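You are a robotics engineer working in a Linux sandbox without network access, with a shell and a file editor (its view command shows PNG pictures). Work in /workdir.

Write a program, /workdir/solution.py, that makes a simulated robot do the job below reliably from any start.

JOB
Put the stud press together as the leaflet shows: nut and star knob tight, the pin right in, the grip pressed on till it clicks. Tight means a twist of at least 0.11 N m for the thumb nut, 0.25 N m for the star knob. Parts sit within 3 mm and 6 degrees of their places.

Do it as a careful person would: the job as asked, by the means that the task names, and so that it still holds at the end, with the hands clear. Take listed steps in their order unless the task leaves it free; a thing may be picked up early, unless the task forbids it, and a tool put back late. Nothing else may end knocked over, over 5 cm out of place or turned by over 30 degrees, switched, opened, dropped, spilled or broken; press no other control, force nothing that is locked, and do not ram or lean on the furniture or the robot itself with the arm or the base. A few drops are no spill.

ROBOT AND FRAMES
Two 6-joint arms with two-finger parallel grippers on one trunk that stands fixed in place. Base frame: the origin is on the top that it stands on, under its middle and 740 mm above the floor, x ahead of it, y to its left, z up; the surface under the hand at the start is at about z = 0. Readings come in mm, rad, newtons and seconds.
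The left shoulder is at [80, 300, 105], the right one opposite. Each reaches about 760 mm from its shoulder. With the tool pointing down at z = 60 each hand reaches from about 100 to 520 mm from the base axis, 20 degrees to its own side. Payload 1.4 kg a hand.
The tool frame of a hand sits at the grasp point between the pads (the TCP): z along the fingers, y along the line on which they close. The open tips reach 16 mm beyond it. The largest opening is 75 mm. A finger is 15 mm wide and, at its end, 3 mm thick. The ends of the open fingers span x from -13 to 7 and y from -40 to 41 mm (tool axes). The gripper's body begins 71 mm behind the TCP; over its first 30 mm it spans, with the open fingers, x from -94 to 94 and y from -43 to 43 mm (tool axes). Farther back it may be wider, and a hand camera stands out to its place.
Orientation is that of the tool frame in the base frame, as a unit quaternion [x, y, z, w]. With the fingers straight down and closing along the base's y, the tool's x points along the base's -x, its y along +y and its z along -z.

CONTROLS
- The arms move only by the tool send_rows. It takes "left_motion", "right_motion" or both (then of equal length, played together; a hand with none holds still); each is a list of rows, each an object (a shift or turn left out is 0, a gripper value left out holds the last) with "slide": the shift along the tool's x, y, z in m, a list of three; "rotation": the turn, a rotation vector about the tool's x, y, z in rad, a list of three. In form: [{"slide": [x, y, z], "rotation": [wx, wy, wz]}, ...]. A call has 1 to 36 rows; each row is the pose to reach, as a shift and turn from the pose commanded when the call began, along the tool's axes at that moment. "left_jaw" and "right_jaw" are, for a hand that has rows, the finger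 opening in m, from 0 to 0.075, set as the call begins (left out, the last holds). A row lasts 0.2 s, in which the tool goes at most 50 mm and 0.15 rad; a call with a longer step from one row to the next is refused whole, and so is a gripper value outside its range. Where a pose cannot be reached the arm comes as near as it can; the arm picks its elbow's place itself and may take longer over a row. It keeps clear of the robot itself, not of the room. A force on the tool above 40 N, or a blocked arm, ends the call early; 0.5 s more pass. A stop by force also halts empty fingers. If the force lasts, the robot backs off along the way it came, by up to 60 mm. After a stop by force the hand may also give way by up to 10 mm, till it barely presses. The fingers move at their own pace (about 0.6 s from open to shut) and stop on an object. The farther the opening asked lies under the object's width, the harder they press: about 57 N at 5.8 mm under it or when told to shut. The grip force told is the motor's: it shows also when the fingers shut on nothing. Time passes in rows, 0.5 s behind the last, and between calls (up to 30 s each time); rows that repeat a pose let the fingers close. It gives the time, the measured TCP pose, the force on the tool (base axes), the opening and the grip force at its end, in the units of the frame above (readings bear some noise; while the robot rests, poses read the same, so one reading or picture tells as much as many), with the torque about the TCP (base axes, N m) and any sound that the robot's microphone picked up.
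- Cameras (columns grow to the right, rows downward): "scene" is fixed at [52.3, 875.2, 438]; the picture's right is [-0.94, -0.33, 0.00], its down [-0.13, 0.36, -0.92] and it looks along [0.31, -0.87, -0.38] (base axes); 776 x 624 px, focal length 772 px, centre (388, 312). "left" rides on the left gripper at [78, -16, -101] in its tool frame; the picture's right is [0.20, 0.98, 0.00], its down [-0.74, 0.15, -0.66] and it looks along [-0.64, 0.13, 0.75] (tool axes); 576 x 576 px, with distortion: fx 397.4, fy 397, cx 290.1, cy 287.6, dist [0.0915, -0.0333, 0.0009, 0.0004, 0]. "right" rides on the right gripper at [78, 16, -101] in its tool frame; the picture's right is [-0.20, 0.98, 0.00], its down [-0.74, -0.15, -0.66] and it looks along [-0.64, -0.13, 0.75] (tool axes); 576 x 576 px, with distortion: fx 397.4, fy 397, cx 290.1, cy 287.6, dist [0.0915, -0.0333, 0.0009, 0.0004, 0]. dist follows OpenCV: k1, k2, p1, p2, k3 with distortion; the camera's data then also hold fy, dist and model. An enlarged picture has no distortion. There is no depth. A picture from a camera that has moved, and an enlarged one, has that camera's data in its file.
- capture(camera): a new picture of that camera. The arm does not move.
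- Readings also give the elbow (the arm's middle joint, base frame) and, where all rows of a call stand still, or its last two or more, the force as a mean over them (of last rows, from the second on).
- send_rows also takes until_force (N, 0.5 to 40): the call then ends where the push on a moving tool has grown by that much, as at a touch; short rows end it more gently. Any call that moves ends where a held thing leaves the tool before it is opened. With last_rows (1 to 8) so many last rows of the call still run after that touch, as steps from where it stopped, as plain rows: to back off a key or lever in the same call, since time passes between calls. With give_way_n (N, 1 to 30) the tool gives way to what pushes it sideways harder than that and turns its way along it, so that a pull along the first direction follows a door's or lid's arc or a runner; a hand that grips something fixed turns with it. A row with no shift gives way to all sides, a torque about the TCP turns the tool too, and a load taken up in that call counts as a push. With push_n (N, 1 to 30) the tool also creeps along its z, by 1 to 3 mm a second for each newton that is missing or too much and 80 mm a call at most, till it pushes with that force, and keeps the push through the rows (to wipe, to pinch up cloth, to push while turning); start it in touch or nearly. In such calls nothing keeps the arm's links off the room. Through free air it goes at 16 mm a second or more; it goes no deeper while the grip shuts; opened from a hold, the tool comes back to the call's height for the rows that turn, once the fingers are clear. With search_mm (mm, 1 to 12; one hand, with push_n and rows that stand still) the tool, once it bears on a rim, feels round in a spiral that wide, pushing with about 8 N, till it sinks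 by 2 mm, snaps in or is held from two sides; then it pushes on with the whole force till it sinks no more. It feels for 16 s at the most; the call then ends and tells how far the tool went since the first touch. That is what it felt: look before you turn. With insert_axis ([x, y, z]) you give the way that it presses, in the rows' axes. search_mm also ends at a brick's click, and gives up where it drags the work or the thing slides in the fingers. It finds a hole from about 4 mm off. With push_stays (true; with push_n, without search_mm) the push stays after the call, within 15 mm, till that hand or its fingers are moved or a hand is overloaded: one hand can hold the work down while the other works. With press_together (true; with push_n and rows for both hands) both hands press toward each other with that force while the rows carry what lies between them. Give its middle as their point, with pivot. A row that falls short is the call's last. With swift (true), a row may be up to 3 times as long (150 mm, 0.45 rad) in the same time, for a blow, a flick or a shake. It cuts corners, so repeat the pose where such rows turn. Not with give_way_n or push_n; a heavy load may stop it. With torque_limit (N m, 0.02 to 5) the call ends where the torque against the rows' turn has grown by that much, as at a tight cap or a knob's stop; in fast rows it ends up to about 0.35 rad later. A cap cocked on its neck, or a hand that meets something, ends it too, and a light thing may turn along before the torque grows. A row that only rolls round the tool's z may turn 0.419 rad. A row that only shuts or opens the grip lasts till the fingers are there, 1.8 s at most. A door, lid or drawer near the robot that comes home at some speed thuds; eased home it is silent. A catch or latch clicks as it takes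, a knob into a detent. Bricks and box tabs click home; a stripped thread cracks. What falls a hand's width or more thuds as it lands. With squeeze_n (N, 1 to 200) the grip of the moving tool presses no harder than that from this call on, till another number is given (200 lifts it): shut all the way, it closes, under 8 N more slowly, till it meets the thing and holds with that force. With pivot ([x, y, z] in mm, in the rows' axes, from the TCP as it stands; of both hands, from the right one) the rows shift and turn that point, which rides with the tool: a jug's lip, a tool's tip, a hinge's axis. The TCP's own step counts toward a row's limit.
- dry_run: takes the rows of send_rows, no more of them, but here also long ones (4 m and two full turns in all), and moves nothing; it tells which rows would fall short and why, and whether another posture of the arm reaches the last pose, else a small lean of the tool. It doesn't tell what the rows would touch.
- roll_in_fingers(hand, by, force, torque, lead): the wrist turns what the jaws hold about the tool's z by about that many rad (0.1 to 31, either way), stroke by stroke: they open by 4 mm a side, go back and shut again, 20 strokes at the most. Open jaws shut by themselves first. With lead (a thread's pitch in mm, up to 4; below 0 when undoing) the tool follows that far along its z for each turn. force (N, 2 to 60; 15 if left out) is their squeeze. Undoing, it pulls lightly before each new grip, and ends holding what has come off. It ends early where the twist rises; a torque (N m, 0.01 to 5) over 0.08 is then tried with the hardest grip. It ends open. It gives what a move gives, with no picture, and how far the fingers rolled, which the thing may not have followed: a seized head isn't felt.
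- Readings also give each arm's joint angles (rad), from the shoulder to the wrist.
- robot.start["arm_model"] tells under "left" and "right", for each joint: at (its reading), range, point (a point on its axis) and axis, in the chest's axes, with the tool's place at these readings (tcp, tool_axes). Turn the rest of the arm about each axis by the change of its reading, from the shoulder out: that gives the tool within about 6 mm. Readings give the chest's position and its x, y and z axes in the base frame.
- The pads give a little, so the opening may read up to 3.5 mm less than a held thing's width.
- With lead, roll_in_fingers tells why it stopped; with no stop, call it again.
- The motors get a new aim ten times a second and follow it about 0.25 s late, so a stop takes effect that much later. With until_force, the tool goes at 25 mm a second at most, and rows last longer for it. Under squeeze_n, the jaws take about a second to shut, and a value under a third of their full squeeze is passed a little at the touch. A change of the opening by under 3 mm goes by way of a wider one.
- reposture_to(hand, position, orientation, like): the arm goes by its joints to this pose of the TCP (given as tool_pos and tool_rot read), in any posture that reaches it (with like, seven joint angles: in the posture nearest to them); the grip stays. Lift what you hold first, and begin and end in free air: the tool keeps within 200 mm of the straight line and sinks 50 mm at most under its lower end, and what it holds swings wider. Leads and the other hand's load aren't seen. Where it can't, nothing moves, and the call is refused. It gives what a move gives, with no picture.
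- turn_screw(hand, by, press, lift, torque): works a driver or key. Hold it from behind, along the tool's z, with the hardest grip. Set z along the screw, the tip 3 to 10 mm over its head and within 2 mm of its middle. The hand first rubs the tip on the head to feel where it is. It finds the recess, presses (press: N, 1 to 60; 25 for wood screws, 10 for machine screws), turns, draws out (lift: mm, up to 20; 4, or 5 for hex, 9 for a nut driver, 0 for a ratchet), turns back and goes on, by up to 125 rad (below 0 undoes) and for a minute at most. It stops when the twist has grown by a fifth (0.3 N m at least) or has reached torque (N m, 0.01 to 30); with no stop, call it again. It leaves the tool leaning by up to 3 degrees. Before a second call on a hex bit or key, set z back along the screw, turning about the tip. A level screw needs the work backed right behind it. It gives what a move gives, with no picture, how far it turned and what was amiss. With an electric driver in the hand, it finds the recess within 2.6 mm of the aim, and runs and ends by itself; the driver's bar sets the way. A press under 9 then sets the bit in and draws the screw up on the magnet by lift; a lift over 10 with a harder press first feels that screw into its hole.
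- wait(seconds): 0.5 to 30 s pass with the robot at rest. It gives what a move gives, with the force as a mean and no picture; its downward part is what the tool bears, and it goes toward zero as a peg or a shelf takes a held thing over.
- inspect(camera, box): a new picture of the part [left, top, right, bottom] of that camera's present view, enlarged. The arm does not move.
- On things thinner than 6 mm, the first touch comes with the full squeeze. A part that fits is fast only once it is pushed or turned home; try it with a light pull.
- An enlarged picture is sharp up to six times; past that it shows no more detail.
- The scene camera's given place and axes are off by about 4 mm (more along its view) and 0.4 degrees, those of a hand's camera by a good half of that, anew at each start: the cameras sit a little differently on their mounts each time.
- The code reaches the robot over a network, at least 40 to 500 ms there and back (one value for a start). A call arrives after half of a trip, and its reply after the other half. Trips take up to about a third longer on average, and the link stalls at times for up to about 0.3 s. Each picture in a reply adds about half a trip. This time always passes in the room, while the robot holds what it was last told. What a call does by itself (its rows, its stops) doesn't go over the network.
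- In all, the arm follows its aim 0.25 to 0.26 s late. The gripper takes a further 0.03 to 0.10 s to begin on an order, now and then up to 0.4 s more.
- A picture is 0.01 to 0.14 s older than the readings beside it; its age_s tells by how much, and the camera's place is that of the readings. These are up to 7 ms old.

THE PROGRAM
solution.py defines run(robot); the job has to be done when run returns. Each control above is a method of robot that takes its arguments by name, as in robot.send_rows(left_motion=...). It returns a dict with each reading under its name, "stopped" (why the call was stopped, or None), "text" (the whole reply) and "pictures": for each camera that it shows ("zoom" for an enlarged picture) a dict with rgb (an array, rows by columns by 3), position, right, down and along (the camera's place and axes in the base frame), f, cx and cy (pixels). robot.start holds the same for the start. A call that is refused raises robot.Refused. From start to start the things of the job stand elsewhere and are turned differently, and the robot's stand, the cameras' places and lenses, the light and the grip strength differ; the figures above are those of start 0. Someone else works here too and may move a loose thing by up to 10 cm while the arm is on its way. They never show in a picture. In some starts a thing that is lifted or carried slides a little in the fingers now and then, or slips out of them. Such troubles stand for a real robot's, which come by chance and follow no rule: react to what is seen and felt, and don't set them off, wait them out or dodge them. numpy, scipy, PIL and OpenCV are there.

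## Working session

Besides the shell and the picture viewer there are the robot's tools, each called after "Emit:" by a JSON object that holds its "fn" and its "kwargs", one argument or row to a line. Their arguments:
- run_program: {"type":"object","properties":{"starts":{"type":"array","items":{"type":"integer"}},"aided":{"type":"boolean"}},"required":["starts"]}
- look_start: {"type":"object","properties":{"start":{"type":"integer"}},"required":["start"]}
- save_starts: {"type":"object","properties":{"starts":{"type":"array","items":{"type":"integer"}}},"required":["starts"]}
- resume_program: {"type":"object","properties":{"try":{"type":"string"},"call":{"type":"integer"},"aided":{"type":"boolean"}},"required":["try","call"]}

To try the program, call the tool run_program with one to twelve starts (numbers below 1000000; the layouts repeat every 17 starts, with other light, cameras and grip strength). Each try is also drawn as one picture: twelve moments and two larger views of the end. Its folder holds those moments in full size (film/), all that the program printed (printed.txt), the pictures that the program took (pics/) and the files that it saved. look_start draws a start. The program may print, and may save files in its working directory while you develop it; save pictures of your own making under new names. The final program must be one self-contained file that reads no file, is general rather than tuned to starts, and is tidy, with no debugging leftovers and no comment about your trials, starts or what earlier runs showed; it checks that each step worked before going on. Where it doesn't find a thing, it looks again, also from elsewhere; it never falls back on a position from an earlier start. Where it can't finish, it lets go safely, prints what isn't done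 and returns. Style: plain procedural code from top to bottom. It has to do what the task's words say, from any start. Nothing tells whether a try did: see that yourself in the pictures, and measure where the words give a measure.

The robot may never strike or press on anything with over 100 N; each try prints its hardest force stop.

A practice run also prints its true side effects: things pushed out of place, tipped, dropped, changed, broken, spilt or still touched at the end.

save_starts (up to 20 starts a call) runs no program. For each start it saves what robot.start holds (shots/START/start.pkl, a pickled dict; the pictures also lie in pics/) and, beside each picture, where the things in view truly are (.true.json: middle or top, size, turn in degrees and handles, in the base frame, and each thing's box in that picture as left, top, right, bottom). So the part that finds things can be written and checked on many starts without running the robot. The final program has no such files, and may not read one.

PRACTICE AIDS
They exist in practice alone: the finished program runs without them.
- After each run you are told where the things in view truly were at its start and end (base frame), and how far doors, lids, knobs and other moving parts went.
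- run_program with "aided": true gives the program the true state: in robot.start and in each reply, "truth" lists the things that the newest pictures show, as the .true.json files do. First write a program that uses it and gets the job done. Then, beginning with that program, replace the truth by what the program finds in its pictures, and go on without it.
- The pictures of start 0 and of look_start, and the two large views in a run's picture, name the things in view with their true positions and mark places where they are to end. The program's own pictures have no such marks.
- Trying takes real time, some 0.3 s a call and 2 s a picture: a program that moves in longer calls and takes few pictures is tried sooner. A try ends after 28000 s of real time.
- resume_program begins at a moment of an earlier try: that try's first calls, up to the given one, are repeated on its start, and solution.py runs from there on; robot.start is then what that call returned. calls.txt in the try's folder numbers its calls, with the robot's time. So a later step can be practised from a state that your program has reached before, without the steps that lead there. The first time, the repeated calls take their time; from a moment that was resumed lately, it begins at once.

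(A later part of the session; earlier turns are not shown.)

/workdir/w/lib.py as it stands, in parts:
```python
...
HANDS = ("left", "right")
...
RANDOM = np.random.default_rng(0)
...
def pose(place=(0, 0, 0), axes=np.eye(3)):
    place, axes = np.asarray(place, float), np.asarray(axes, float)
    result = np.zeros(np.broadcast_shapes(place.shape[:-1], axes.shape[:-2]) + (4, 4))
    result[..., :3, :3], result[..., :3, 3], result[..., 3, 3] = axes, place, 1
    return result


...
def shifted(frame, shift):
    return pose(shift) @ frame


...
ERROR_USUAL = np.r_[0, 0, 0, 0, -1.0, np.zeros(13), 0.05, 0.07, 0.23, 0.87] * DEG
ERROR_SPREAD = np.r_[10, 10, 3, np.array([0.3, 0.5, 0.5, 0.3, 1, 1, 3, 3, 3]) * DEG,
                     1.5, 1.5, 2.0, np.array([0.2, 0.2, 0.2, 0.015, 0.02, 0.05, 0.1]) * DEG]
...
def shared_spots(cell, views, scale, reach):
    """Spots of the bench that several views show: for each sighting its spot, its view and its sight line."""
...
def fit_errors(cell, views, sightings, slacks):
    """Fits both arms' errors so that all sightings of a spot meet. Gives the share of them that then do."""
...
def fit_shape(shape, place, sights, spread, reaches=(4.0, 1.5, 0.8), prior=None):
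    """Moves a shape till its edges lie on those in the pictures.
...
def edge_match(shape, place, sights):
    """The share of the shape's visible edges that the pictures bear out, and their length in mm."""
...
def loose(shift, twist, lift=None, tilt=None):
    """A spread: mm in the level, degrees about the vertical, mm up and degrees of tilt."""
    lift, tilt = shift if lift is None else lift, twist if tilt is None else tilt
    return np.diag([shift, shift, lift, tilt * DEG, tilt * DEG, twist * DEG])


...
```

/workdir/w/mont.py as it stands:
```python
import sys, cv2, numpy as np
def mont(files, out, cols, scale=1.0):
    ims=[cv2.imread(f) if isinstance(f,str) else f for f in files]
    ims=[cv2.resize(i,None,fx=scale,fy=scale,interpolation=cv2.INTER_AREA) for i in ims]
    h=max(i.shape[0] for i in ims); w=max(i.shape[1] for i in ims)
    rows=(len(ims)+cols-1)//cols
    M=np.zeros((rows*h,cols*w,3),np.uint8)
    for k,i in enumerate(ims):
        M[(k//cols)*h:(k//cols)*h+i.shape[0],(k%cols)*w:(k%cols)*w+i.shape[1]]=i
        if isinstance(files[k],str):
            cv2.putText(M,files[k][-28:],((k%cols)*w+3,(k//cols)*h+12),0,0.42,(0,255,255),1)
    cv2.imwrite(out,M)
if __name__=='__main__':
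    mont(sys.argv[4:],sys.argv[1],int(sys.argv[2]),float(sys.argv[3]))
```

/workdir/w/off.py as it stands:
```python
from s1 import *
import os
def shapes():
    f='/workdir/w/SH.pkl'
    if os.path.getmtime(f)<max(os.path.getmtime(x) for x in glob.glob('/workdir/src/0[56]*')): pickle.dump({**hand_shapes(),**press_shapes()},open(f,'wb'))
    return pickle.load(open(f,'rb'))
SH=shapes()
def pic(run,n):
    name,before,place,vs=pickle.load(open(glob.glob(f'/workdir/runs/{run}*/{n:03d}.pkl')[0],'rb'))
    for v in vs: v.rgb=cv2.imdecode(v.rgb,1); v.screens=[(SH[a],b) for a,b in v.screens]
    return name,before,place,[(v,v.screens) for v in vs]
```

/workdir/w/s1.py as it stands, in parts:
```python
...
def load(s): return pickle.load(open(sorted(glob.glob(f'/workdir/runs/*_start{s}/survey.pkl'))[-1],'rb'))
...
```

```bash
cd /workdir && cat w/ed.py w/mk.py w/L build.py; grep -n "hunt\|close\|TROUBLE\|calib" runs/016_start16/log.txt | head -40 | cut -c1-220; echo; grep -n "hunt\|close\|TROUBLE\|calib" runs/016_start23/log.txt | head -30 | cut -c1-220
```

```text
import glob
def sub(n,a,b):
    f=glob.glob(f'/workdir/src/{n:02d}_*.py')[0]
    s=open(f).read(); assert s.count(a)==1,(f,a,s.count(a)); open(f,'w').write(s.replace(a,b))
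def func(n,name,text):
    """replace a top-level function (or append it)"""
    import re
    f=glob.glob(f'/workdir/src/{n:02d}_*.py')[0]; s=open(f).read()
    m=re.search(r'^def '+name+r'\(.*?(?=\n\n\n\S|\Z)',s,re.S|re.M); text=text.strip('\n')
    if m is None: s=s.rstrip('\n')+'\n\n\n'+text
    elif text: s=s[:m.start()]+text+s[m.end():]
    else: s=s[:m.start()].rstrip('\n')+s[m.end():]
    open(f,'w').write(s.rstrip('\n')+'\n')
"""rebuild cell{s}.pkl from the latest survey of a start with the present code"""
from off import *
import copy
def things():
    f='/workdir/w/TH.pkl'
    if not os.path.exists(f) or os.path.getmtime(f)<max(os.path.getmtime(x) for x in glob.glob('/workdir/src/0[56]*')): pickle.dump((SH,{n:new_thing(SH,n) for n in THINGS}),open(f,'wb'))
    return pickle.load(open(f,'rb'))
def fresh(cell):
    sh,th=things(); cell.shapes=sh
    for n,t in th.items():
        o=getattr(cell,'things',{}).get(n)
        if o is not None: t.pose,t.fitted,t.checked=o.pose,getattr(o,'fitted',False),getattr(o,'checked',False)
    cell.things=th
    for k,v in dict(clutter=np.zeros((1,3)),walls=np.array([(0,-1,0,-500.)]),clicked=False).items():
        if not hasattr(cell,k): setattr(cell,k,v)
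    for a in cell.arms.values():
        for k,v in dict(bias=np.zeros(6),meant=a.joints,trim=np.zeros(6),run_up=None,holds=None,grasp=None,width=0.,stays=False,booked=[],reserved=[],came=[PARK]).items():
            if not hasattr(a,k): setattr(a,k,v)
        if a.holds: a.holds=th[a.holds.name]
    return cell
def surveyed(s):
    cell,views,_,_=load(s); fresh(cell)
    for t in cell.things.values(): t.pose=None
    if '006_' in sorted(glob.glob(f'/workdir/runs/*_start{s}/survey.pkl'))[-1]: calibrate(cell,views)
    for v in views:
        arm=cell.arms[v.camera]; v.screens=hand_pieces(cell,arm,true_chain(arm,v.joints)[0],v.gap)[:3]; v.colours=None; v.shades=None
    for a in cell.arms.values(): a.joints=a.motors=a.meant=PARK.copy(); a.tool=true_chain(a,PARK)[0]
    return cell,views
def getcell(s): return fresh(pickle.load(open(f'/workdir/w/cell{s}.pkl','rb')))
if __name__=='__main__':
    for s in map(int,sys.argv[1:]):
        cell,views=surveyed(s); search(cell,views)
        print('LAYOUT',s,'missing',[n for n,t in cell.things.items() if t.pose is None],cell.walls[:,3],len(cell.clutter))
        pickle.dump(cell,open(f'cell{s}.pkl','wb'))
#!/bin/bash
# L run from-pattern to-pattern : log excerpt
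sed -n "/$2/,/$3/p" /workdir/runs/$1*/log.txt | grep -v -e ' pic ' ${X:+-e "$X"} | tr -s ' ' | sed 's/\[ /[/g; s/ \]/]/g' | cut -c1-${W:-150}
"""python build.py [dev|final] [extra files...]: joins src/*.py into solution.py (and w/lib.py for offline use)."""
import glob,sys,re
mode=sys.argv[1] if len(sys.argv)>1 else 'lib'
text='\n\n'.join(open(f).read() for f in sorted(glob.glob('/workdir/src/*.py')))
dev=text+'\n\n'+open('/workdir/w/devlog.py').read()
open('/workdir/w/lib.py','w').write(dev)
if mode=='dev':
    open('/workdir/solution.py','w').write(dev+''.join('\n\n'+open(f).read() for f in sys.argv[2:]))
if mode=='final':
    open('/workdir/solution.py','w').write(''.join(l.replace('#FINAL ','') for l in text.splitlines(True) if '#DEV' not in l))
2:[116] calib 4359 0.31 0.96 0.41 1.25 12
3:[134] calib 4769 0.20 0.98 0.53 1.34 12
4:[155] calib 5837 0.21 0.99 0.65 1.45 12
5:[211] hunt base (0.74, 347, 61, 27, 1.0) (0.4, 345, 56, 27, 1.0) (0.38, 346, 42, 27, 1.0)
6:[240] hunt head (0.85, 92, -91, 25, 1.0) (0.46, 87, -87, 21, -0.0) (0.46, 87, -87, 21, -0.0)
7:[242] hunt block (0.93, 409, 262, 17, 1.0)
8:[246] hunt rest (0.67, 399, -138, 6, 1.0) (0.47, 399, -140, 5, 1.0) (0.46, 395, -135, 6, 1.0)
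9:[247] hunt lever (0.81, 373, -125, 15, -0.0)
10:[249] hunt grip (0.99, 424, -156, 22, -0.0) (0.98, 424, -157, 22, 0.0)
11:[250] hunt ram (0.76, 410, 262, 66, 1.0)
12:[281] hunt knob (0.72, 214, 15, 14, 1.0) (0.53, 215, 15, 15, 0.0) (0.52, 215, 16, 15, -0.0)
13:[315] hunt guide (0.79, 430, 9, 6, 1.0)
14:[325] hunt spring (0.65, 120, 36, 12, 1.0) (0.65, 120, 36, 12, 1.0) (0.65, 120, 36, 12, -1.0)
15:[330] hunt nut (0.72, 246, 305, 14, 1.0) (0.55, 246, 309, 11, 0.3) (0.5, 249, 307, 10, 0.3)
16:[342] hunt die (0.64, 412, 307, 39, 1.0) (0.52, 431, 141, 35, -0.0) (0.48, 370, 542, 11, 0.5)
17:[343] hunt pin (0.73, 410, 308, 34, 1.0) (0.24, 408, 218, 34, 1.0)
18:[353] hunt die (0.51, 247, 305, 28, -1.0) (0.5, 434, 141, 35, -0.0) (0.48, 370, 542, 11, 0.5)
19:[386]  close base 4 match 0.57 [ 0.4  -0.51  0.05 -0.02 -0.04  0.07] [346.85  88.43   0.5 ]
22:[397]  close die 2 match 0.21 [ 0.14 -0.48  0.24 -0.   -0.    1.1 ] [249.63 303.95  42.51]
24:[517] hunt die (0.5, 431, 135, 35, -0.0) (0.49, 429, 139, 34, -1.0) (0.49, 432, 140, 34, -0.0)
25:[521] hunt die (0.5, 433, 137, 33, -0.0) (0.49, 432, 140, 34, -0.0) (0.48, 431, 136, 36, -0.0)
26:[540]  close die 2 match 0.27 [ 0.43  0.74 -0.   -0.   -0.    2.31] [441.74 126.88  33.58]
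28:[651] hunt die (0.51, 433, 137, 33, -0.0) (0.5, 431, 135, 35, -0.0) (0.5, 434, 141, 35, -0.0)
29:[656] hunt die (0.5, 431, 135, 35, -0.0) (0.5, 431, 140, 34, -0.0) (0.48, 432, 136, 35, -0.0)
30:[671]  close die 2 match 0.28 [ 0.06  0.36  0.35  0.   -0.   -3.06] [418.2  131.42  35.5 ]
32:[671] TROUBLE the die is nowhere to be seen
34:[767] hunt die (0.52, 431, 140, 34, -0.0) (0.51, 432, 137, 35, -0.0) (0.48, 430, 139, 34, -1.0)
35:[771] hunt die (0.52, 431, 140, 34, -0.0) (0.5, 430, 136, 36, 0.0) (0.48, 429, 139, 34, -1.0)
36:[784]  close die 2 match 0.31 [ 1.36  0.58 -0.01  0.    0.   -2.64] [427.9  154.05  34.09]
38:[876] hunt die (0.51, 433, 137, 33, -0.0) (0.49, 434, 141, 35, 0.0) (0.48, 430, 139, 34, -1.0)
39:[880] hunt die (0.49, 433, 140, 35, -0.0) (0.48, 430, 138, 34, -0.0) (0.48, 430, 139, 34, -1.0)
40:[983] hunt die (0.5, 433, 137, 33, -0.0) (0.49, 431, 135, 35, -0.0) (0.48, 431, 140, 34, -0.0)
41:[987] hunt die (0.5, 433, 137, 34, -0.0) (0.49, 431, 140, 34, -0.0) (0.49, 431, 135, 35, -0.0)
42:[1000]  close die 2 match 0.32 [ 2.48 -0.42  0.21  0.    0.    3.1 ] [442.51 124.84  34.12]
44:[1000] TROUBLE the die is nowhere to be seen
46:[1098] hunt die (0.51, 433, 137, 34, -0.0) (0.5, 429, 139, 34, -1.0) (0.49, 430, 140, 34, -0.0)
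47:[1102] hunt die (0.51, 433, 137, 34, -0.0) (0.49, 430, 139, 34, -1.0) (0.49, 430, 135, 35, -0.0)
48:[1114]  close die 2 match 0.31 [ 4.2   1.96 -0.06 -0.   -0.    7.76] [445.19 127.84  33.79]
50:[1204] hunt die (0.5, 433, 137, 34, -0.0) (0.49, 431, 135, 35, -0.0) (0.49, 432, 140, 34, -0.0)
51:[1208] hunt die (0.5, 433, 137, 34, -0.0) (0.5, 432, 140, 34, -0.0) (0.47, 370, 542, 12, 0.5)

2:[124] calib 3584 0.36 0.92 0.42 1.92 15
3:[141] calib 3813 0.17 0.98 0.55 1.96 15
4:[161] calib 5266 0.14 0.98 0.67 1.96 15
5:[219] hunt base (0.77, 243, -41, 27, 1.0) (0.39, 239, -61, 27, 1.0)
6:[246] hunt head (0.87, 90, -136, 25, 1.0) (0.58, 85, -134, 25, 1.0) (0.53, 89, -143, 19, -0.0)
7:[248] hunt block (0.91, 345, 68, 17, 1.0)
8:[252] hunt rest (0.65, 269, -265, 5, 1.0) (0.44, 272, -265, 6, 1.0) (0.39, 280, -258, 5, 1.0)
9:[253] hunt lever (0.92, 248, -285, 15, 0.0)
10:[256] hunt grip (0.97, 295, -248, 22, -0.0) (0.96, 295, -248, 21, 0.0)
11:[257] hunt ram (0.76, 346, 68, 66, 1.0)
12:[300] hunt knob (0.53, 86, -58, 17, -0.0) (0.52, 84, -58, 14, 0.1) (0.49, 84, -58, 15, 0.2)
13:[340] hunt guide (0.76, 346, -112, 6, 1.0)
14:[345] hunt spring (0.62, 194, 254, 12, 1.0) (0.61, 194, 254, 12, -1.0) (0.61, 194, 254, 12, 1.0)
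15:[346] hunt nut (0.77, -1, 119, 15, 1.0)
16:[356] hunt die (0.65, 358, 112, 40, 1.0) (0.57, 175, 477, 16, 0.6) (0.56, 175, 477, 16, 0.5)
17:[357] hunt pin (0.67, 356, 113, 34, 1.0) (0.26, 332, 25, 34, 1.0)
18:[373] hunt knob (0.53, 86, -58, 17, -0.0) (0.52, 84, -59, 14, 0.1) (0.49, 84, -58, 15, 0.2)
19:[376] hunt spring (0.62, 194, 254, 12, -1.0) (0.62, 194, 254, 12, -1.0) (0.62, 194, 254, 12, 1.0)
20:[383] hunt die (0.57, 175, 477, 16, 0.5) (0.57, 175, 476, 16, 0.5) (0.52, 176, 483, 11, 0.5)
21:[411]  close base 4 match 0.48 [-0.2  -0.05  0.54 -0.06  0.12  0.02] [242.52 -14.23   1.02]
24:[422]  close die 2 match 0.32 [ 1.23 -1.28  0.78 -0.   -0.   -4.3 ] [175.87 488.13  10.11]
26:[553] hunt die (0.61, 175, 520, 18, 0.4) (0.59, 175, 523, 14, 1.0) (0.58, 175, 477, 16, 0.5)
27:[559] hunt die (0.59, 175, 523, 14, 1.0) (0.58, 175, 519, 18, 0.4) (0.58, 175, 491, 10, -0.0)
28:[579]  close die 2 match 0.30 [-0.87 -0.18 -0.34 -0.   -0.   -1.78] [174.44 522.95  -0.06]
30:[697] hunt die (0.57, 175, 530, 11, 0.5) (0.56, 175, 479, 14, 0.6) (0.55, 0, 118, 30, -1.0)
31:[701] hunt die (0.58, 175, 477, 16, 0.5) (0.57, 175, 530, 11, 0.5) (0.56, 175, 479, 15, 0.6)
32:[720]  close die 2 match 0.27 [-2.14 -0.15 -0.14  0.    0.    5.34] [172.08 489.73   8.81]
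34:[720] TROUBLE the die is nowhere to be seen
36:[820] hunt die (0.53, 176, 491, 10, 0.0) (0.5, 150, -19, 34, -0.0) (0.5, 174, 484, 12, 0.5)
37:[823] hunt die (0.53, 176, 491, 10, 0.0) (0.51, 174, 483, 12, 0.5) (0.5, 175, 484, 12, 0.5)
```

```bash
cd /workdir && for s in 14 15 18 22 26 28; do echo == $s; grep "hunt\|calib" runs/016_start$s/log.txt | head -18 | cut -c1-150; done; ls shots
```

```text
== 14
[139] calib 3950 0.58 0.78 0.67 5.05 14
[144] calib 4780 0.26 0.95 0.98 4.96 14
[155] calib 6153 0.17 0.92 0.97 4.84 14
[201] hunt base (0.76, 347, -32, 27, 1.0)
[228] hunt head (0.89, 447, -272, 25, 1.0) (0.46, 446, -279, 21, 0.0) (0.43, 451, -270, 21, -0.1)
[231] hunt block (0.78, 269, 120, 18, 1.0)
[244] hunt rest (0.64, 203, -263, 6, 1.0) (0.48, 206, -264, 6, 1.0) (0.31, 197, -268, 6, 1.0)
[246] hunt lever (0.86, 176, -274, 15, 0.0)
[249] hunt grip (0.88, 233, -256, 22, -0.0) (0.87, 233, -256, 23, 0.0)
[250] hunt ram (0.78, 269, 121, 66, 1.0)
[279] hunt knob (0.77, 150, 38, 13, 1.0) (0.53, 151, 39, 17, -0.0) (0.52, 149, 39, 16, -0.0)
[310] hunt guide (0.78, 280, -172, 6, 1.0)
[314] hunt spring (0.64, 453, -186, 12, -1.0) (0.64, 453, -186, 12, 1.0) (0.55, 459, -186, 5, -0.2)
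[321] hunt nut (0.69, 109, 96, 15, 1.0) (0.52, 366, 441, 15, 1.0) (0.51, 366, 441, 15, 1.0)
[344] hunt die (0.59, 264, 166, 40, 1.0) (0.49, 367, 49, 35, -0.0) (0.48, 366, 441, 17, 1.0)
[349] hunt pin (0.76, 364, 51, 28, 1.0) (0.6, 262, 166, 32, 1.0) (0.26, 273, 79, 35, 1.0)
[356] hunt spring (0.64, 453, -186, 12, -1.0) (0.64, 453, -186, 12, 1.0) (0.52, 457, -188, 9, 0.0)
[378] hunt die (0.59, 264, 166, 40, 1.0) (0.51, 269, 520, 21, 0.9) (0.48, 366, 441, 17, 1.0)
== 15
[122] calib 3697 0.39 0.92 0.45 2.63 12
[139] calib 4315 0.18 0.98 0.61 2.70 12
[159] calib 5779 0.12 0.98 0.73 2.78 12
[212] hunt base (0.75, 349, -36, 27, 1.0)
[243] hunt head (0.92, 198, -162, 25, 1.0) (0.58, 198, -168, 25, 1.0) (0.47, 191, -165, 20, -0.0)
[245] hunt block (0.95, 290, 148, 18, 1.0)
[248] hunt rest (0.65, 367, -258, 6, 1.0) (0.46, 362, -260, 5, 1.0) (0.27, 388, 454, 8, 1.0)
[249] hunt lever (0.87, 339, -265, 16, -0.0)
[252] hunt grip (0.93, 397, -256, 22, -0.0) (0.91, 397, -256, 22, -0.0)
[252] hunt ram (0.88, 291, 149, 66, 1.0)
[285] hunt knob (0.79, 266, -110, 13, 1.0) (0.51, 264, -110, 16, -0.0) (0.5, 267, -110, 16, -0.0)
[324] hunt guide (0.78, 412, -142, 6, 1.0)
[327] hunt spring (0.81, 532, 137, 12, -1.0) (0.81, 532, 137, 12, 1.0)
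[329] hunt nut (0.74, 170, 59, 14, 1.0)
[331] hunt die (0.77, 268, 187, 40, 1.0) (0.24, 313, 112, 40, 1.0)
[334] hunt pin (0.76, 440, 9, 28, 1.0) (0.28, 310, 111, 35, 1.0)
== 18
[122] calib 4353 0.39 0.93 0.50 2.63 34
[128] calib 4703 0.19 0.99 0.64 2.70 34
[137] calib 5917 0.14 0.98 0.73 2.74 34
[163] hunt base (0.84, 350, 111, 27, 1.0)
[188] hunt head (0.96, 420, -55, 25, 1.0) (0.59, 427, -55, 19, -0.0) (0.48, 417, -52, 19, 0.0)
[191] hunt block (0.91, 326, 288, 18, 1.0)
[197] hunt rest (0.7, 234, -87, 6, 1.0) (0.51, 237, -87, 6, 1.0) (0.37, 227, -94, 6, 1.0)
[199] hunt lever (0.93, 209, -101, 15, 0.0)
[203] hunt grip (1.03, 263, -76, 22, -0.0) (0.98, 263, -77, 22, 0.0)
[204] hunt ram (0.88, 326, 289, 66, 1.0)
[242] hunt knob (0.81, 259, 128, 13, 1.0) (0.55, 258, 128, 16, -0.0) (0.55, 260, 129, 16, 0.0)
[283] hunt guide (0.86, 234, 222, 6, 1.0)
[290] hunt spring (0.73, 203, 136, 12, 1.0) (0.73, 203, 136, 12, -1.0) (0.72, 203, 136, 11, 1.0)
[292] hunt nut (0.83, 174, 304, 14, 1.0)
[295] hunt die (0.66, 315, 332, 39, 1.0) (0.26, 336, 243, 39, 1.0)
[298] hunt pin (0.82, 400, 240, 28, 1.0) (0.27, 335, 245, 35, 1.0)
== 22
[122] calib 4507 0.32 0.96 0.40 1.15 38
[130] calib 4864 0.17 0.98 0.52 1.17 38
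[140] calib 6304 0.12 0.99 0.64 1.13 38
[169] hunt base (0.8, 346, 9, 27, 1.0)
[193] hunt head (1.02, 230, -45, 25, 1.0) (0.41, 225, -49, 20, 0.0) (0.41, 233, -42, 20, -0.0)
[197] hunt block (1.02, 350, 229, 18, 1.0) (1.02, 350, 229, 18, 1.0)
[202] hunt rest (0.69, 372, -219, 6, 1.0) (0.54, 364, -222, 6, 1.0) (0.43, 375, -220, 6, 1.0)
[204] hunt lever (0.94, 344, -228, 16, -0.0)
[208] hunt grip (1.0, 402, -214, 22, -0.0) (0.96, 402, -213, 22, -0.0)
[210] hunt ram (0.85, 350, 229, 66, 1.0)
[241] hunt knob (0.82, 263, 116, 13, 1.0) (0.55, 263, 118, 16, 0.0) (0.54, 262, 116, 15, 0.0)
[277] hunt guide (0.86, 169, 102, 6, 1.0)
[280] hunt spring (0.77, 435, 164, 12, 1.0) (0.77, 435, 164, 12, -1.0)
[283] hunt nut (0.76, 271, 187, 14, 1.0)
[287] hunt die (0.81, 344, 274, 40, 1.0) (0.27, 357, 184, 39, 1.0)
[291] hunt pin (0.85, 429, 64, 28, 1.0) (0.22, 355, 185, 35, 1.0)
[1323] hunt ram (0.55, 619, 526, 9, 0.1) (0.54, 230, -371, 8, 0.1) (0.53, 590, 529, 6, 0.1)
[1332] hunt ram (0.56, 337, -210, 25, 0.1) (0.49, 341, -230, 31, 0.1) (0.48, 336, -205, 32, 0.1)
== 26
[122] calib 4297 0.36 0.95 0.38 1.74 12
[140] calib 4730 0.17 0.99 0.51 1.82 12
[162] calib 6112 0.12 0.99 0.63 1.75 12
[213] hunt base (0.79, 350, -36, 27, 1.0)
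[247] hunt head (0.57, 472, -263, 19, -0.0) (0.55, 472, -264, 19, -0.0) (0.51, 463, -259, 18, 0.0)
[250] hunt block (1.01, 393, 169, 18, 1.0) (1.01, 393, 169, 18, 1.0)
[255] hunt rest (0.7, 228, -237, 6, 1.0) (0.46, 225, -238, 6, 1.0) (0.37, 243, -244, 6, 1.0)
[256] hunt lever (0.96, 199, -233, 16, 0.0)
[258] hunt grip (0.96, 257, -247, 22, -0.0) (0.92, 257, -248, 23, 0.0)
[259] hunt ram (0.84, 393, 169, 66, 1.0)
[285] hunt knob (0.79, 193, 14, 14, 1.0) (0.54, 193, 15, 16, 0.0) (0.53, 192, 14, 16, 0.0)
[321] hunt guide (0.85, 206, -50, 6, 1.0)
[323] hunt spring (0.76, 426, -89, 12, -1.0) (0.76, 426, -88, 12, 1.0)
[334] hunt nut (0.7, 243, 164, 15, 1.0) (0.57, 278, 518, 16, 1.0) (0.53, 373, 518, 14, 1.0)
[335] hunt die (0.8, 402, 213, 40, 1.0) (0.26, 382, 126, 39, 1.0)
[339] hunt pin (0.81, 245, 99, 28, 1.0) (0.28, 385, 128, 35, 1.0)
[359] hunt head (0.57, 472, -263, 19, -0.0) (0.54, 472, -264, 19, -0.0) (0.52, 463, -259, 18, 0.0)
[1033] hunt head (0.93, 465, -261, 25, 1.0) (0.59, 472, -263, 19, -0.0) (0.52, 471, -265, 20, -0.0)
== 28
[121] calib 4270 0.42 0.91 0.35 1.52 11
[128] calib 4495 0.14 0.99 0.45 1.52 11
[138] calib 6038 0.08 0.99 0.58 1.52 11
[166] hunt base (0.79, 344, -30, 27, 1.0)
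[192] hunt head (0.99, 428, -265, 25, 1.0) (0.6, 431, -269, 25, 1.0) (0.47, 435, -263, 18, -0.0)
[197] hunt block (0.97, 362, 191, 18, 1.0) (0.97, 362, 191, 18, 1.0)
[203] hunt rest (0.67, 190, -142, 6, 1.0) (0.53, 191, -144, 6, 1.0) (0.27, 381, 465, 5, 1.0)
[205] hunt lever (0.92, 161, -141, 15, -0.0)
[209] hunt grip (0.89, 220, -148, 22, -0.0) (0.89, 220, -149, 23, 0.0)
[211] hunt ram (0.84, 363, 191, 66, 1.0)
[242] hunt knob (0.8, 209, 39, 14, 1.0) (0.57, 210, 39, 16, 0.0) (0.53, 209, 40, 17, 0.0)
[276] hunt guide (0.85, 437, -79, 6, 1.0)
[284] hunt spring (0.72, 99, 106, 12, 1.0) (0.72, 99, 106, 11, -1.0) (0.71, 99, 106, 12, -1.0)
[287] hunt nut (0.82, 309, 84, 14, 1.0)
[289] hunt die (0.74, 357, 235, 40, 1.0) (0.27, 367, 147, 40, 1.0)
[292] hunt pin (0.79, 395, 77, 28, 1.0) (0.31, 371, 146, 35, 1.0)
0
1
10
11
12
13
14
15
16
2
3
4
5
6
7
8
9
```

```bash
cd /workdir && python3 - <<'E'
import json,glob
for s in range(17):
    d={}
    for f in glob.glob(f'shots/{s}/pics/*.true.json'):
        j=json.load(open(f))
        for t in (j if isinstance(j,list) else j.get('things',j)):
            d[t['name']]=t
    if s==0: print(d.keys()); print(list(d.values())[0])
    def p(k):
        ks=[n for n in d if k in n]
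        if not ks: return None
        t=d[ks[0]]; return [round(v) for v in (t.get('middle') or t.get('top'))]
    print(s,'die',p('die'),'pin',p('pin'),'ram',p('ram'),'nut',p('nut'),'knob',p('knob'))
E
grep -h " close " runs/0{09,10,11,12,13,14,15,16}*/log.txt | awk '{print $3,$6}' | sort | awk '{a[$1]=a[$1]" "$2} END{for(k in a) print k,a[k]}'
```

```text
dict_keys(['lower die', 'edge guide', 'press head', 'return spring', 'press ram', 'press lever', 'pivot pin', 'thumb nut', 'star knob', 'lever grip', 'parts block', 'lever rest', 'press leaflet'])
{'name': 'lower die', 'centre': [425.0, 359.0, 37.0], 'size': [20.0, 20.0, 22.0], 'yaw': -81.0, 'tilt': 0, 'foot_top_z': [26.0, 48.0], 'box': [376, 230, 421, 274]}
guide  0.03 0.78 0.78 0.80 0.80 0.82 0.83 0.83 0.85 0.85 0.88 0.88 0.89
nut  0.03 0.03 0.72 0.76 0.77 0.80 0.85 0.85 0.85 0.85 0.86 0.87 0.87 0.88 0.88 0.93
base  0.45 0.45 0.45 0.46 0.48 0.48 0.52 0.54 0.56 0.57 0.57 0.57 0.58
die  0.21 0.25 0.27 0.27 0.27 0.27 0.28 0.29 0.29 0.29 0.30 0.31 0.31 0.31 0.32 0.32 0.32 0.34 0.35 0.35 0.73 0.79 0.79 0.81 0.82 0.84 0.91 0.91 0.91 0.92
pin  0.75 0.80 0.81 0.88 0.90
ram  0.33 0.48 0.58 0.65 0.72 0.73 0.76
knob  0.32 0.59 0.64 0.65 0.66 0.69
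spring  0.75 0.82 0.83 0.87 0.89
lever  0.63 0.67 0.68 0.70 0.73 0.74
head  0.28 0.69 0.70 0.72 0.72 0.78 0.78 0.80 0.81
grip  0.61 0.68 0.68 0.73 0.76 0.77Traceback (most recent call last):
  File "<stdin>", line 13, in <module>
  File "<stdin>", line 12, in p
TypeError: 'NoneType' object is not iterable
```

```bash
cd /workdir && python3 - <<'E'
import json,glob
for s in range(17):
    d={}
    for f in glob.glob(f'shots/{s}/pics/*.true.json'):
        j=json.load(open(f))
        for t in (j if isinstance(j,list) else j.get('things',j)):
            d[t['name']]=t
    def p(k):
        ks=[n for n in d if k in n]
        if not ks: return None
        t=d[ks[0]]; return [round(v) for v in t['centre']]
    print(s,'die',p('die'),'pin',p('pin'),'ram',p('ram'),'nut',p('nut'),'knob',p('knob'),'head',p('head'))
E
grep " close ram\| close knob\| close head" runs/0{09,10,11,12,13,14,15,16}*/log.txt | awk '$6<0.6' | cut -c1-200; cat w/off.py
```

```text
0 die [425, 359, 37] pin [469, 104, 22] ram [432, 314, 58] nut [336, 230, 12] knob [219, 165, 13] head [447, -68, 48]
1 die [317, 334, 37] pin [402, 242, 22] ram [328, 290, 58] nut [177, 306, 12] knob [260, 131, 13] head [421, -53, 48]
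2 die [372, 244, 37] pin None ram [375, 199, 58] nut [222, 75, 12] knob [293, -129, 13] head [472, 44, 48]
3 die [299, 117, 37] pin [231, 48, 6] ram [289, 74, 58] nut [110, -110, 12] knob [175, 9, 13] head [232, -164, 48]
4 die [340, 331, 37] pin [231, 51, 22] ram [361, 292, 58] nut None knob None head [105, -29, 48]
5 die [348, 278, 37] pin [434, 68, 22] ram [355, 233, 58] nut [276, 190, 12] knob [268, 118, 13] head [236, -43, 48]
6 die [365, 117, 37] pin [159, -17, 22] ram [353, 74, 58] nut [6, 122, 12] knob [95, -55, 13] head [99, -133, 48]
7 die [298, 217, 37] pin [478, -39, 22] ram [318, 177, 58] nut [181, 152, 12] knob [198, -49, 13] head [143, -199, 48]
8 die [425, 276, 37] pin [388, 194, 28] ram [421, 231, 58] nut [175, 258, 12] knob [190, 133, 13] head [333, -248, 48]
9 die [404, 212, 37] pin [246, 98, 22] ram [394, 168, 58] nut [245, 163, 12] knob [193, 13, 13] head [466, -262, 48]
10 die [320, 197, 37] pin [455, 203, 22] ram [320, 152, 58] nut [106, -16, 12] knob [190, -41, 13] head [394, -39, 48]
11 die [366, 229, 37] pin [403, 71, 22] ram [371, 185, 58] nut [317, 78, 12] knob [215, 33, 13] head [433, -272, 48]
12 die [286, 119, 37] pin [326, 39, 28] ram [306, 79, 58] nut [106, -73, 12] knob [260, -111, 13] head [437, -218, 48]
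13 die [377, 140, 37] pin [331, -2, 22] ram [379, 95, 58] nut [166, 189, 12] knob [162, 42, 13] head [138, -62, 48]
14 die [270, 163, 37] pin [369, 46, 22] ram [275, 118, 58] nut [116, 95, 12] knob [155, 38, 13] head [449, -277, 48]
15 die [271, 187, 37] pin [442, 9, 22] ram [293, 148, 58] nut [173, 58, 12] knob [270, -112, 13] head [201, -163, 48]
16 die [416, 309, 37] pin [436, 140, 22] ram [414, 264, 58] nut [250, 306, 12] knob [217, 16, 13] head [96, -90, 48]
runs/011_start0/log.txt:[1005]  close knob 2 match 0.59 [-0.84 -0.39  1.    0.    0.   -0.16] [203.05 158.54   0.7 ]
runs/012_start0/log.txt:[1011]  close knob 2 match 0.32 [-0.15 -0.1  -0.03 -0.    0.   -1.35] [335.72 135.1  145.2 ]
runs/016_start22/log.txt:[1356]  close ram 2 match 0.33 [-107.98   -9.22    6.9    13.79 -178.61   15.64] [574.02 522.42  12.78]
runs/016_start22/log.txt:[1488]  close ram 2 match 0.58 [  11.76  107.81    6.74 -177.56   24.01   15.64] [ 234.65 -325.27   12.33]
runs/016_start22/log.txt:[1503]  close ram 2 match 0.48 [ -14.69 -107.98   -5.16  177.51  -24.53  -15.65] [ 219.96 -433.25    7.17]
runs/016_start26/log.txt:[935]  close head 2 match 0.28 [ 0.77  0.72 -0.91  0.02  0.04 -0.69] [ 467.36 -214.47   18.28]
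from s1 import *
import os
def shapes():
    f='/workdir/w/SH.pkl'
    if os.path.getmtime(f)<max(os.path.getmtime(x) for x in glob.glob('/workdir/src/0[56]*')): pickle.dump({**hand_shapes(),**press_shapes()},open(f,'wb'))
    return pickle.load(open(f,'rb'))
SH=shapes()
def pic(run,n):
    name,before,place,vs=pickle.load(open(glob.glob(f'/workdir/runs/{run}*/{n:03d}.pkl')[0],'rb'))
    for v in vs: v.rgb=cv2.imdecode(v.rgb,1); v.screens=[(SH[a],b) for a,b in v.screens]
    return name,before,place,[(v,v.screens) for v in vs]
```

```bash
cd /workdir/w && cat s1.py | head -30; python3 - <<'E'
from off import *
import glob
for f in sorted(glob.glob('/workdir/runs/0[01][0-9]*/*_close_die.jpg')+glob.glob('/workdir/runs/0[01][0-9]*/*_close_pin.jpg')+glob.glob('/workdir/runs/01[0-9]*/*_close_nut.jpg')):
    run,n=f.split('/')[3],int(f.split('/')[4][:3])
    if run in('016_start16','016_start23') or run<'009': continue
    name,before,place,sights=pic(run,n)
    out=[]
    for r in ('die','pin','nut'):
        p=place@pose(Z*(SH[name].corners[:,2].max()-SH[r].corners[:,2].max()))
        best=0
        for k in range(6):
            q=fit_shape(SH[r],shifted(p,RANDOM.normal(size=3)*[2,2,0.3]),sights,loose(4,8),(4,1.5,.8))
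            best=max(best,edge_match(SH[r],q,sights)[0])
        out.append((r,round(best,2)))
    print(run,name,out)
E
```

```text
from lib import *
import pickle,glob,time,sys
from mont import mont
NAMES={'die':'lower die','guide':'edge guide','nut':'thumb nut','head':'press head','knob':'star knob','spring':'return spring','ram':'press ram','lever':'press lever','pin':'pivot pin','grip':'lever grip','block':'parts block','rest':'lever rest'}
def load(s): return pickle.load(open(sorted(glob.glob(f'/workdir/runs/*_start{s}/survey.pkl'))[-1],'rb'))
if __name__=='__main__':
    ims=[];z=[]
    for s in (0,2,3,4,6,7,8,10,12):
        cell,views,sv,truth=load(s); cell.shapes=hand_shapes() if s==0 else shp; shp=cell.shapes
        y,x=np.meshgrid(np.arange(560,-500,-1.7),np.arange(640,-80,-1.7)); G=np.dstack([x,y,0*x+10]); best=np.full(x.shape,-1.);im=np.zeros(x.shape+(3,),np.uint8)
        for v in views:
            px=project(v,G); d=unit(v.pose[:3,3]-G)[...,2]; ok=(px>0).all(2)&(px[...,0]<575)&(px[...,1]<np.minimum(215+abs(px[...,0]-288)*1.1,400))&((G-v.pose[:3,3])@v.pose[:3,2]>0)
            k=ok&(d>best); best[k]=d[k]; im[k]=sample(v.rgb,px)[k][:,::-1]
        cv2.putText(im,str(s),(5,20),0,.7,(0,255,255),2); ims.append(im)
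        if s in (2,8):
            c=np.array(truth['pivot pin']['centre']); print(truth['pivot pin'])
            vs=[v for v in views if (project(v,c)>20).all() and (project(v,c)<[556,260]).all()]; vs.sort(key=lambda v:norm(v.pose[:3,3]-c))
            z+=[overlay(v,[],crop=c+45*np.r_[np.eye(3),-np.eye(3)],size=300) for v in vs[:6]]
    mont(ims,'m.png',3); mont(z,'m2.png',6)
009_start0 die [('die', np.float64(0.93)), ('pin', np.float64(0.65)), ('nut', np.float64(0.7))]
009_start13 die [('die', np.float64(0.8)), ('pin', np.float64(0.58)), ('nut', np.float64(0.68))]
009_start7 die [('die', np.float64(0.92)), ('pin', np.float64(0.58)), ('nut', np.float64(0.73))]
011_start0 die [('die', np.float64(0.91)), ('pin', np.float64(0.63)), ('nut', np.float64(0.71))]
011_start0 nut [('die', np.float64(0.55)), ('pin', np.float64(0.4)), ('nut', np.float64(0.85))]
011_start7 die [('die', np.float64(0.82)), ('pin', np.float64(0.55)), ('nut', np.float64(0.71))]
011_start7 nut [('die', np.float64(0.56)), ('pin', np.float64(0.4)), ('nut', np.float64(0.89))]
011_start7 nut [('die', np.float64(0.03)), ('pin', np.float64(0.03)), ('nut', np.float64(0.04))]
011_start7 nut [('die', np.float64(0.59)), ('pin', np.float64(0.39)), ('nut', np.float64(0.93))]
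013_start0 pin [('die', np.float64(0.31)), ('pin', np.float64(0.84)), ('nut', np.float64(0.32))]
014_start0 pin [('die', np.float64(0.26)), ('pin', np.float64(0.86)), ('nut', np.float64(0.19))]
016_start14 die [('die', np.float64(0.83)), ('pin', np.float64(0.56)), ('nut', np.float64(0.69))]
016_start15 die [('die', np.float64(0.92)), ('pin', np.float64(0.56)), ('nut', np.float64(0.73))]
016_start15 nut [('die', np.float64(0.54)), ('pin', np.float64(0.37)), ('nut', np.float64(0.81))]
016_start15 pin [('die', np.float64(0.3)), ('pin', np.float64(0.78)), ('nut', np.float64(0.29))]
016_start22 die [('die', np.float64(0.74)), ('pin', np.float64(0.57)), ('nut', np.float64(0.66))]
016_start22 nut [('die', np.float64(0.51)), ('pin', np.float64(0.38)), ('nut', np.float64(0.72))]
016_start22 pin [('die', np.float64(0.35)), ('pin', np.float64(0.91)), ('nut', np.float64(0.35))]
016_start26 die [('die', np.float64(0.79)), ('pin', np.float64(0.59)), ('nut', np.float64(0.68))]
016_start26 nut [('die', np.float64(0.58)), ('pin', np.float64(0.38)), ('nut', np.float64(0.86))]
016_start26 pin [('die', np.float64(0.29)), ('pin', np.float64(0.88)), ('nut', np.float64(0.31))]
016_start28 die [('die', np.float64(0.84)), ('pin', np.float64(0.56)), ('nut', np.float64(0.7))]
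016_start28 nut [('die', np.float64(0.5)), ('pin', np.float64(0.36)), ('nut', np.float64(0.87))]
016_start28 nut [('die', np.float64(0.04)), ('pin', np.float64(0.04)), ('nut', np.float64(0.04))]
```

```bash
cd /workdir && X='settle' W=150 w/L 016_start14 'close base' 'STOP' | head -90
```

```text
[416] close base 4 match 0.57 [-0.11 0.74 -0.16 0.09 -0.17 0.1] [346.28 -5.12 0.19]
[418] SNAP before die call 90 t 260.20 cpu 85.77
[431] close die 2 match 0.82 [-0.86 -0.42 0.55 0.01 -0. -0.25] [263.33 166.29 26.55]
[433] plan die 4.28 pick_up left 0
[438] hover die left match 0.91 144.67 [-0.9 0.65 0. 0. -0. 0.02]
[441] shut 18.50 of 20 53.20 [0.16 -0.67 0.18 0.07 0.09 -0.07]
[446] grasp die 1 match 0.93 [0.33 -0.12 -0.88 0. 0.17 -0.] gap 18.50
[446] plan die 1.63 None left 0
[447] SNAP held die call 108 t 304.50 cpu 90.73
[469] grasp die 2 match 0.87 [0.19 -0.18 -0.51 0.17 -0.36 0.] gap 18.50
[470] SNAP hover die call 117 t 331.10 cpu 93.70
[475] anchor left 0.79 343.61 [-0.2 0.26 0.05]
[475] anchor right 0.64 483.05 [-0.77 0.24 0.1]
[475] grasp die 2 match 0.80 [0.31 0.41 0.36 0.07 0.88 0.01] gap 18.50
[475] line [-0.66 -0.84 3.84 -0.74 0.81 0.47]
[480] anchor left 0.79 348.79 [-0.26 -0.08 0.23]
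[480] anchor right 0.63 496.15 [-0.74 0.25 -0.02]
[481] grasp die 2 match 0.81 [0.11 -0.4 0.03 0.03 -0.25 -0.] gap 18.50
[481] line [-0.03 -0.65 0.97 -0.21 -0.43 -0.31]
[484] feed 0 4.48 [0.06 0.89 4.48 0.03 0.07 0.07] [1.54 -2.21 0.13]
[485] feed 0 -0.03 [0.1 0.86 -0.03 -0.19 -0.08 0.09] [2.22 -3.2 1.95]
[491] anchor left 0.78 380.03 [-0.41 -0.2 0.14]
[491] anchor right 0.64 649.00 [-1.01 0.35 0.15]
[491] seated die match 0.81 [0.01 0.36 0.15] [-0.14 0.33 0.01 0.16 0.01 -3.09]
[492] SNAP before guide call 131 t 355.00 cpu 95.01
[505] close guide 2 match 0.85 [0.02 0.91 -0.06 0.03 0.02 0.13] [268.93 -170.95 0.04]
[505] plan guide 2.15 pick_up right 0
[510] hover guide right match 0.84 288.00 [-0.8 -1.15 0. 0. 0. 0.06]
[515] shut 0.00 of 4 40.70 [-0.75 0.35 -0.67 0.19 0.22 0.02]
[517] TROUBLE the fingers missed the guide
[519] SNAP before guide call 149 t 402.20 cpu 97.66
[525] close guide 2 match 0.03 [1.05 -0.2 0.04 0. 0. 5.66] [269.98 -171.15 0.08]
[668] hunt guide (0.77, 307, -237, 6, 1.0) (0.37, 345, -56, 33, 1.0) (0.36, 344, -56, 36, 1.0)
[690] close guide 2 match 0.83 [0.23 0.22 1.42 -0.01 -0.01 -0.15] [297.67 -231.85 1.06]
[690] plan guide 2.00 pick_up right 0
[699] hover guide right match 0.84 289.14 [-1.31 -0.73 0. 0. 0. 0.13]
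[703] shut 3.10 of 4 53.00 [0.27 0.84 0.66 0.01 0.14 0.13]
[708] grasp guide 1 match 0.95 [0.92 -0.26 0.57 0.01 0.4 -0.03] gap 3.10
[708] plan guide 0.29 None right 0
[709] SNAP held guide call 249 t 672.30 cpu 132.51
[721] grasp guide 2 match 0.69 [0.18 0.06 -0.55 0.17 0.21 -0.47] gap 3.10
[722] SNAP hover guide call 255 t 687.00 cpu 135.34
[726] anchor right 0.65 329.69 [-0.58 -0.89 -0.53]
[726] anchor left 0.47 483.17 [-0.27 -0.03 1.09]
[726] grasp guide 2 match 0.79 [-0.96 0.68 0.68 -0.32 -0.85 0.67] gap 3.10
[726] line [-1.93 -0.79 -2.97 -0.96 0.94 0.73]
[731] anchor right 0.69 326.90 [-0.51 -0.85 -0.48]
[731] anchor left 0.48 439.58 [-0.21 -0.07 1.19]
[731] grasp guide 2 match 0.76 [0.13 -0.1 0.01 -0.12 0.11 0.15] gap 3.10
[731] line [-1.02 0.05 0.49 -0.02 0.19 -0.04]
[736] anchor right 0.68 337.00 [-0.55 -0.79 -0.51]
[736] anchor left 0.47 441.21 [-0.31 -0.14 1.29]
[736] grasp guide 2 match 0.76 [-0.16 -0.11 0.24 -0.03 0.01 0.09] gap 3.10
[736] line [0.08 -0.24 0.31 0.17 -0.15 -0.05]
[738] feed 0 8.76 [0.06 0.15 8.76 -0.06 0.15 0.06] [-0.33 0.29 0.23]
[739] feed 0 0.08 [-0.06 -0.1 0.08 -0.06 0.14 0.08] [-0.05 -0.21 -0.09]
[743] anchor right 0.75 443.19 [-0.42 -0.56 -0.71]
[743] anchor left 0.51 500.64 [-0.23 -0.09 1.09]
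[744] seated guide match 0.80 [0.23 0.71 0.66] [-0.55 0.45 0.23 0.57 0.28 0.19]
[745] SNAP before nut call 272 t 715.20 cpu 137.20
[763] STOP left None [0.3 -0.4 1.] 09]
```

```bash
cd /workdir/w && python3 - <<'E'
from off import *
for s in (14,15,16,18,22,23,26,28):
    cell,views,_,_=load(s)
    for h in HANDS:
        print(s,h,((cell.arms[h].errors-ERROR_USUAL)/ERROR_SPREAD).round(1), cell.lenses[h].focal, cell.lenses[h].dist[:2])
E
```

```text
14 left [ 1.6  0.2 -0.9  0.1  1.7  0.3  0.2 -0.1 -0.4  2.  -0.4  0.1 -4.5  1.5  4.8 -1.4  0.5 -0.3  0.3  0.4  0.3 -0.9] [397.4 397. ] [ 0.09 -0.03]
14 right [-1.6 -0.2  1.2 -1.  -0.1  0.6  0.3  0.5 -0.5 -1.3 -0.4  0.1  0.  -1.   1.1  0.7  0.1  0.3  0.1  1.  -0.7 -1.3] [397.4 397. ] [ 0.09 -0.03]
15 left [-1.2  0.3  0.7 -0.2  0.2  0.1  0.   0.2 -0.3 -0.9  0.1 -0.3 -2.8  0.9  1.5  0.1 -0.7 -0.2  0.8  1.  -1.2 -1.5] [397.4 397. ] [ 0.09 -0.03]
15 right [ 1.2 -0.3 -0.2 -1.3 -0.3 -0.7 -0.4  0.7 -0.1  1.  -0.6  0.2  1.9  0.1 -0.7  0.  -0.5  0.1 -0.3  0.  -0.3 -0.4] [397.4 397. ] [ 0.09 -0.03]
16 left [ 0.6  0.  -0.8 -0.1 -0.3 -0.  -0.   0.2 -0.3  0.6 -0.1 -0.5  1.4 -1.  -1.  -0.4 -0.3  0.2  0.8  0.8 -0.3 -0.9] [397.4 397. ] [ 0.09 -0.03]
16 right [-0.6 -0.  -0.   0.3  0.8  0.3  0.2 -0.1 -0.6 -0.1  0.3  0.2 -0.5  0.5  0.7  0.7 -0.9 -0.1  0.2  0.6 -0.5 -0.4] [397.4 397. ] [ 0.09 -0.03]
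18 left [-0.5 -0.3  0.1 -0.4 -0.2 -0.3 -0.2  0.3 -0.2 -0.5 -0.4 -0.3 -2.5  0.   0.9 -0.7 -0.   0.1  0.7  0.8 -0.7 -1.6] [397.4 397. ] [ 0.09 -0.03]
18 right [ 0.5  0.3  0.2  0.4 -0.8  0.   0.   0.6 -0.   0.2  0.3 -1.8  2.7  1.4 -0.6 -0.1 -0.  -0.4  0.   0.9 -0.6 -0.8] [397.4 397. ] [ 0.09 -0.03]
22 left [ 0.   0.3 -0.5  0.3  0.2  0.4  0.3 -0.1 -0.1  0.   0.9 -0.6 -0.3 -0.2  0.7  0.5 -0.2  0.   0.7  0.8 -1.1 -0.8] [397.4 397. ] [ 0.09 -0.03]
22 right [-0.  -0.3 -0.2 -0.1 -0.2 -0.4 -0.2  0.2 -0.2  0.3  0.   0.2 -0.9 -1.  -0.2  0.3  1.1  0.3 -0.   0.7 -0.8 -0.9] [397.4 397. ] [ 0.09 -0.03]
23 left [-0.7 -0.2 -0.1 -0.1  0.5 -0.2 -0.1 -0.1 -0.2 -0.2  0.4  0.5  1.7 -1.6 -0.5  2.   0.6  0.4  0.4  0.5 -1.1 -1.4] [397.4 397. ] [ 0.09 -0.03]
23 right [ 0.7  0.2 -0.4  0.8 -0.8 -0.2 -0.1  0.6  0.   0.9  0.6 -0.9  0.1  0.7 -0.3 -1.2 -0.4 -0.2 -0.7  0.  -0.2 -0.4] [397.4 397. ] [ 0.09 -0.03]
26 left [ 0.9 -0.  -1.   0.4  0.2  0.3  0.2  0.1 -0.5  0.7  0.   0.2 -1.8 -1.1  0.9  1.4  0.7  0.4  0.6  0.7 -0.7 -1.2] [397.4 397. ] [ 0.09 -0.03]
26 right [-0.9  0.   0.9  0.1 -0.6  0.2  0.1  0.4 -0.2 -1.   0.  -0.5 -0.9  0.   1.6  0.5 -0.4 -0.1  0.4  1.2 -1.  -1.5] [397.4 397. ] [ 0.09 -0.03]
28 left [-0.5 -0.1 -0.2 -0.6 -1.2  0.1  0.1  0.8 -0.1 -0.  -0.5  1.5 -0.  -1.1  0.6 -0.9 -0.1  0.4  0.1  0.6 -0.2 -1.3] [397.4 397. ] [ 0.09 -0.03]
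28 right [ 0.5  0.1 -0.4 -0.3  0.1 -0.4 -0.2  0.2 -0.3  0.6 -0.9 -0.4 -0.3  1.1  1.3  0.2 -0.2 -0.3 -0.   0.4 -0.9 -0.7] [397.4 397. ] [ 0.09 -0.03]
```

```bash
cd /workdir/w && cat > t1.py <<'E'
from off import *
import lib,copy
for s in map(int,sys.argv[1:]):
    cell,views,_,_=load(s)
    S=shared_spots(cell,views,1,4)
    spots,owners,lines=S
    left=np.array([v.camera=='left' for v in views])[owners]
    e0={h:cell.arms[h].errors.copy() for h in HANDS}
    for wide in (0,1):
      lib.ERROR_SPREAD[12:15]=[6,6,6] if wide else [1.5,1.5,2]
      for k in ((1,) if not wide else (0.99,0.995,1,1.005,1.01)):
        for h in HANDS: cell.arms[h].errors=e0[h].copy()
        L=lines.copy(); L[left,:2]/=k
        print(s,'wide',wide,'k',k,end=' ')
        fit_errors(cell,copy.deepcopy([Record(camera=v.camera,joints=v.joints,pose=v.pose) for v in views]),(spots,owners,L),(3,1.5,.7,.4,.4))
        a=cell.arms['left']; print('    ',a.mount[:3,:3].T@a.errors[12:15], ((a.errors-ERROR_USUAL)/ERROR_SPREAD).round(1))
E
timeout 550 python3 t1.py 14
```

```text
14 wide 0 k 1 [5] calib 5918 0.12 0.97 1.05 4.74 14
     [ 0.86 -0.94 11.76] [ 1.6  0.2 -1.   0.   1.6  0.2  0.1 -0.1 -0.5  2.  -0.4  0.1 -4.5  1.5  4.7 -1.3  0.5 -0.3  0.3  0.6  0.1 -1.2]
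14 wide 1 k 0.99 [5] calib 5918 0.14 0.96 1.01 2.02 14
     [ 1.08 -0.8  15.41] [ 1.6  0.2 -0.8  0.2  1.8  0.3  0.2 -0.2 -0.3  2.  -0.4  0.  -1.5  0.5  2.  -1.2  0.8 -0.   0.1  0.1  0.6 -0.8]
14 wide 1 k 0.995 [6] calib 5918 0.13 0.97 1.03 2.01 9
     [ 1.   -0.85 13.65] [ 1.6  0.2 -0.9  0.1  1.7  0.2  0.1 -0.1 -0.4  2.  -0.4  0.  -1.3  0.4  1.8 -1.3  0.7 -0.   0.2  0.4  0.4 -0.9]
14 wide 1 k 1 [6] calib 5918 0.12 0.97 1.05 2.02 9
     [ 0.98 -0.97 11.94] [ 1.6  0.2 -1.   0.   1.6  0.2  0.1 -0.1 -0.5  2.  -0.4  0.  -1.1  0.4  1.6 -1.3  0.6 -0.   0.3  0.6  0.2 -1. ]
14 wide 1 k 1.005 [6] calib 5918 0.13 0.97 1.04 2.00 9
     [ 0.98 -1.17 10.3 ] [ 1.6  0.2 -0.9 -0.1  1.6  0.2  0.1 -0.  -0.5  2.  -0.4  0.  -0.9  0.4  1.4 -1.4  0.4 -0.   0.6  0.7  0.  -0.9]
14 wide 1 k 1.01 [7] calib 5918 0.15 0.96 1.02 1.97 9
     [ 0.98 -1.27  8.7 ] [ 1.6  0.2 -0.8 -0.2  1.5  0.3  0.2 -0.1 -0.4  2.  -0.4  0.1 -0.7  0.3  1.2 -1.4  0.3 -0.   1.2  0.5 -0.2 -1. ]
```

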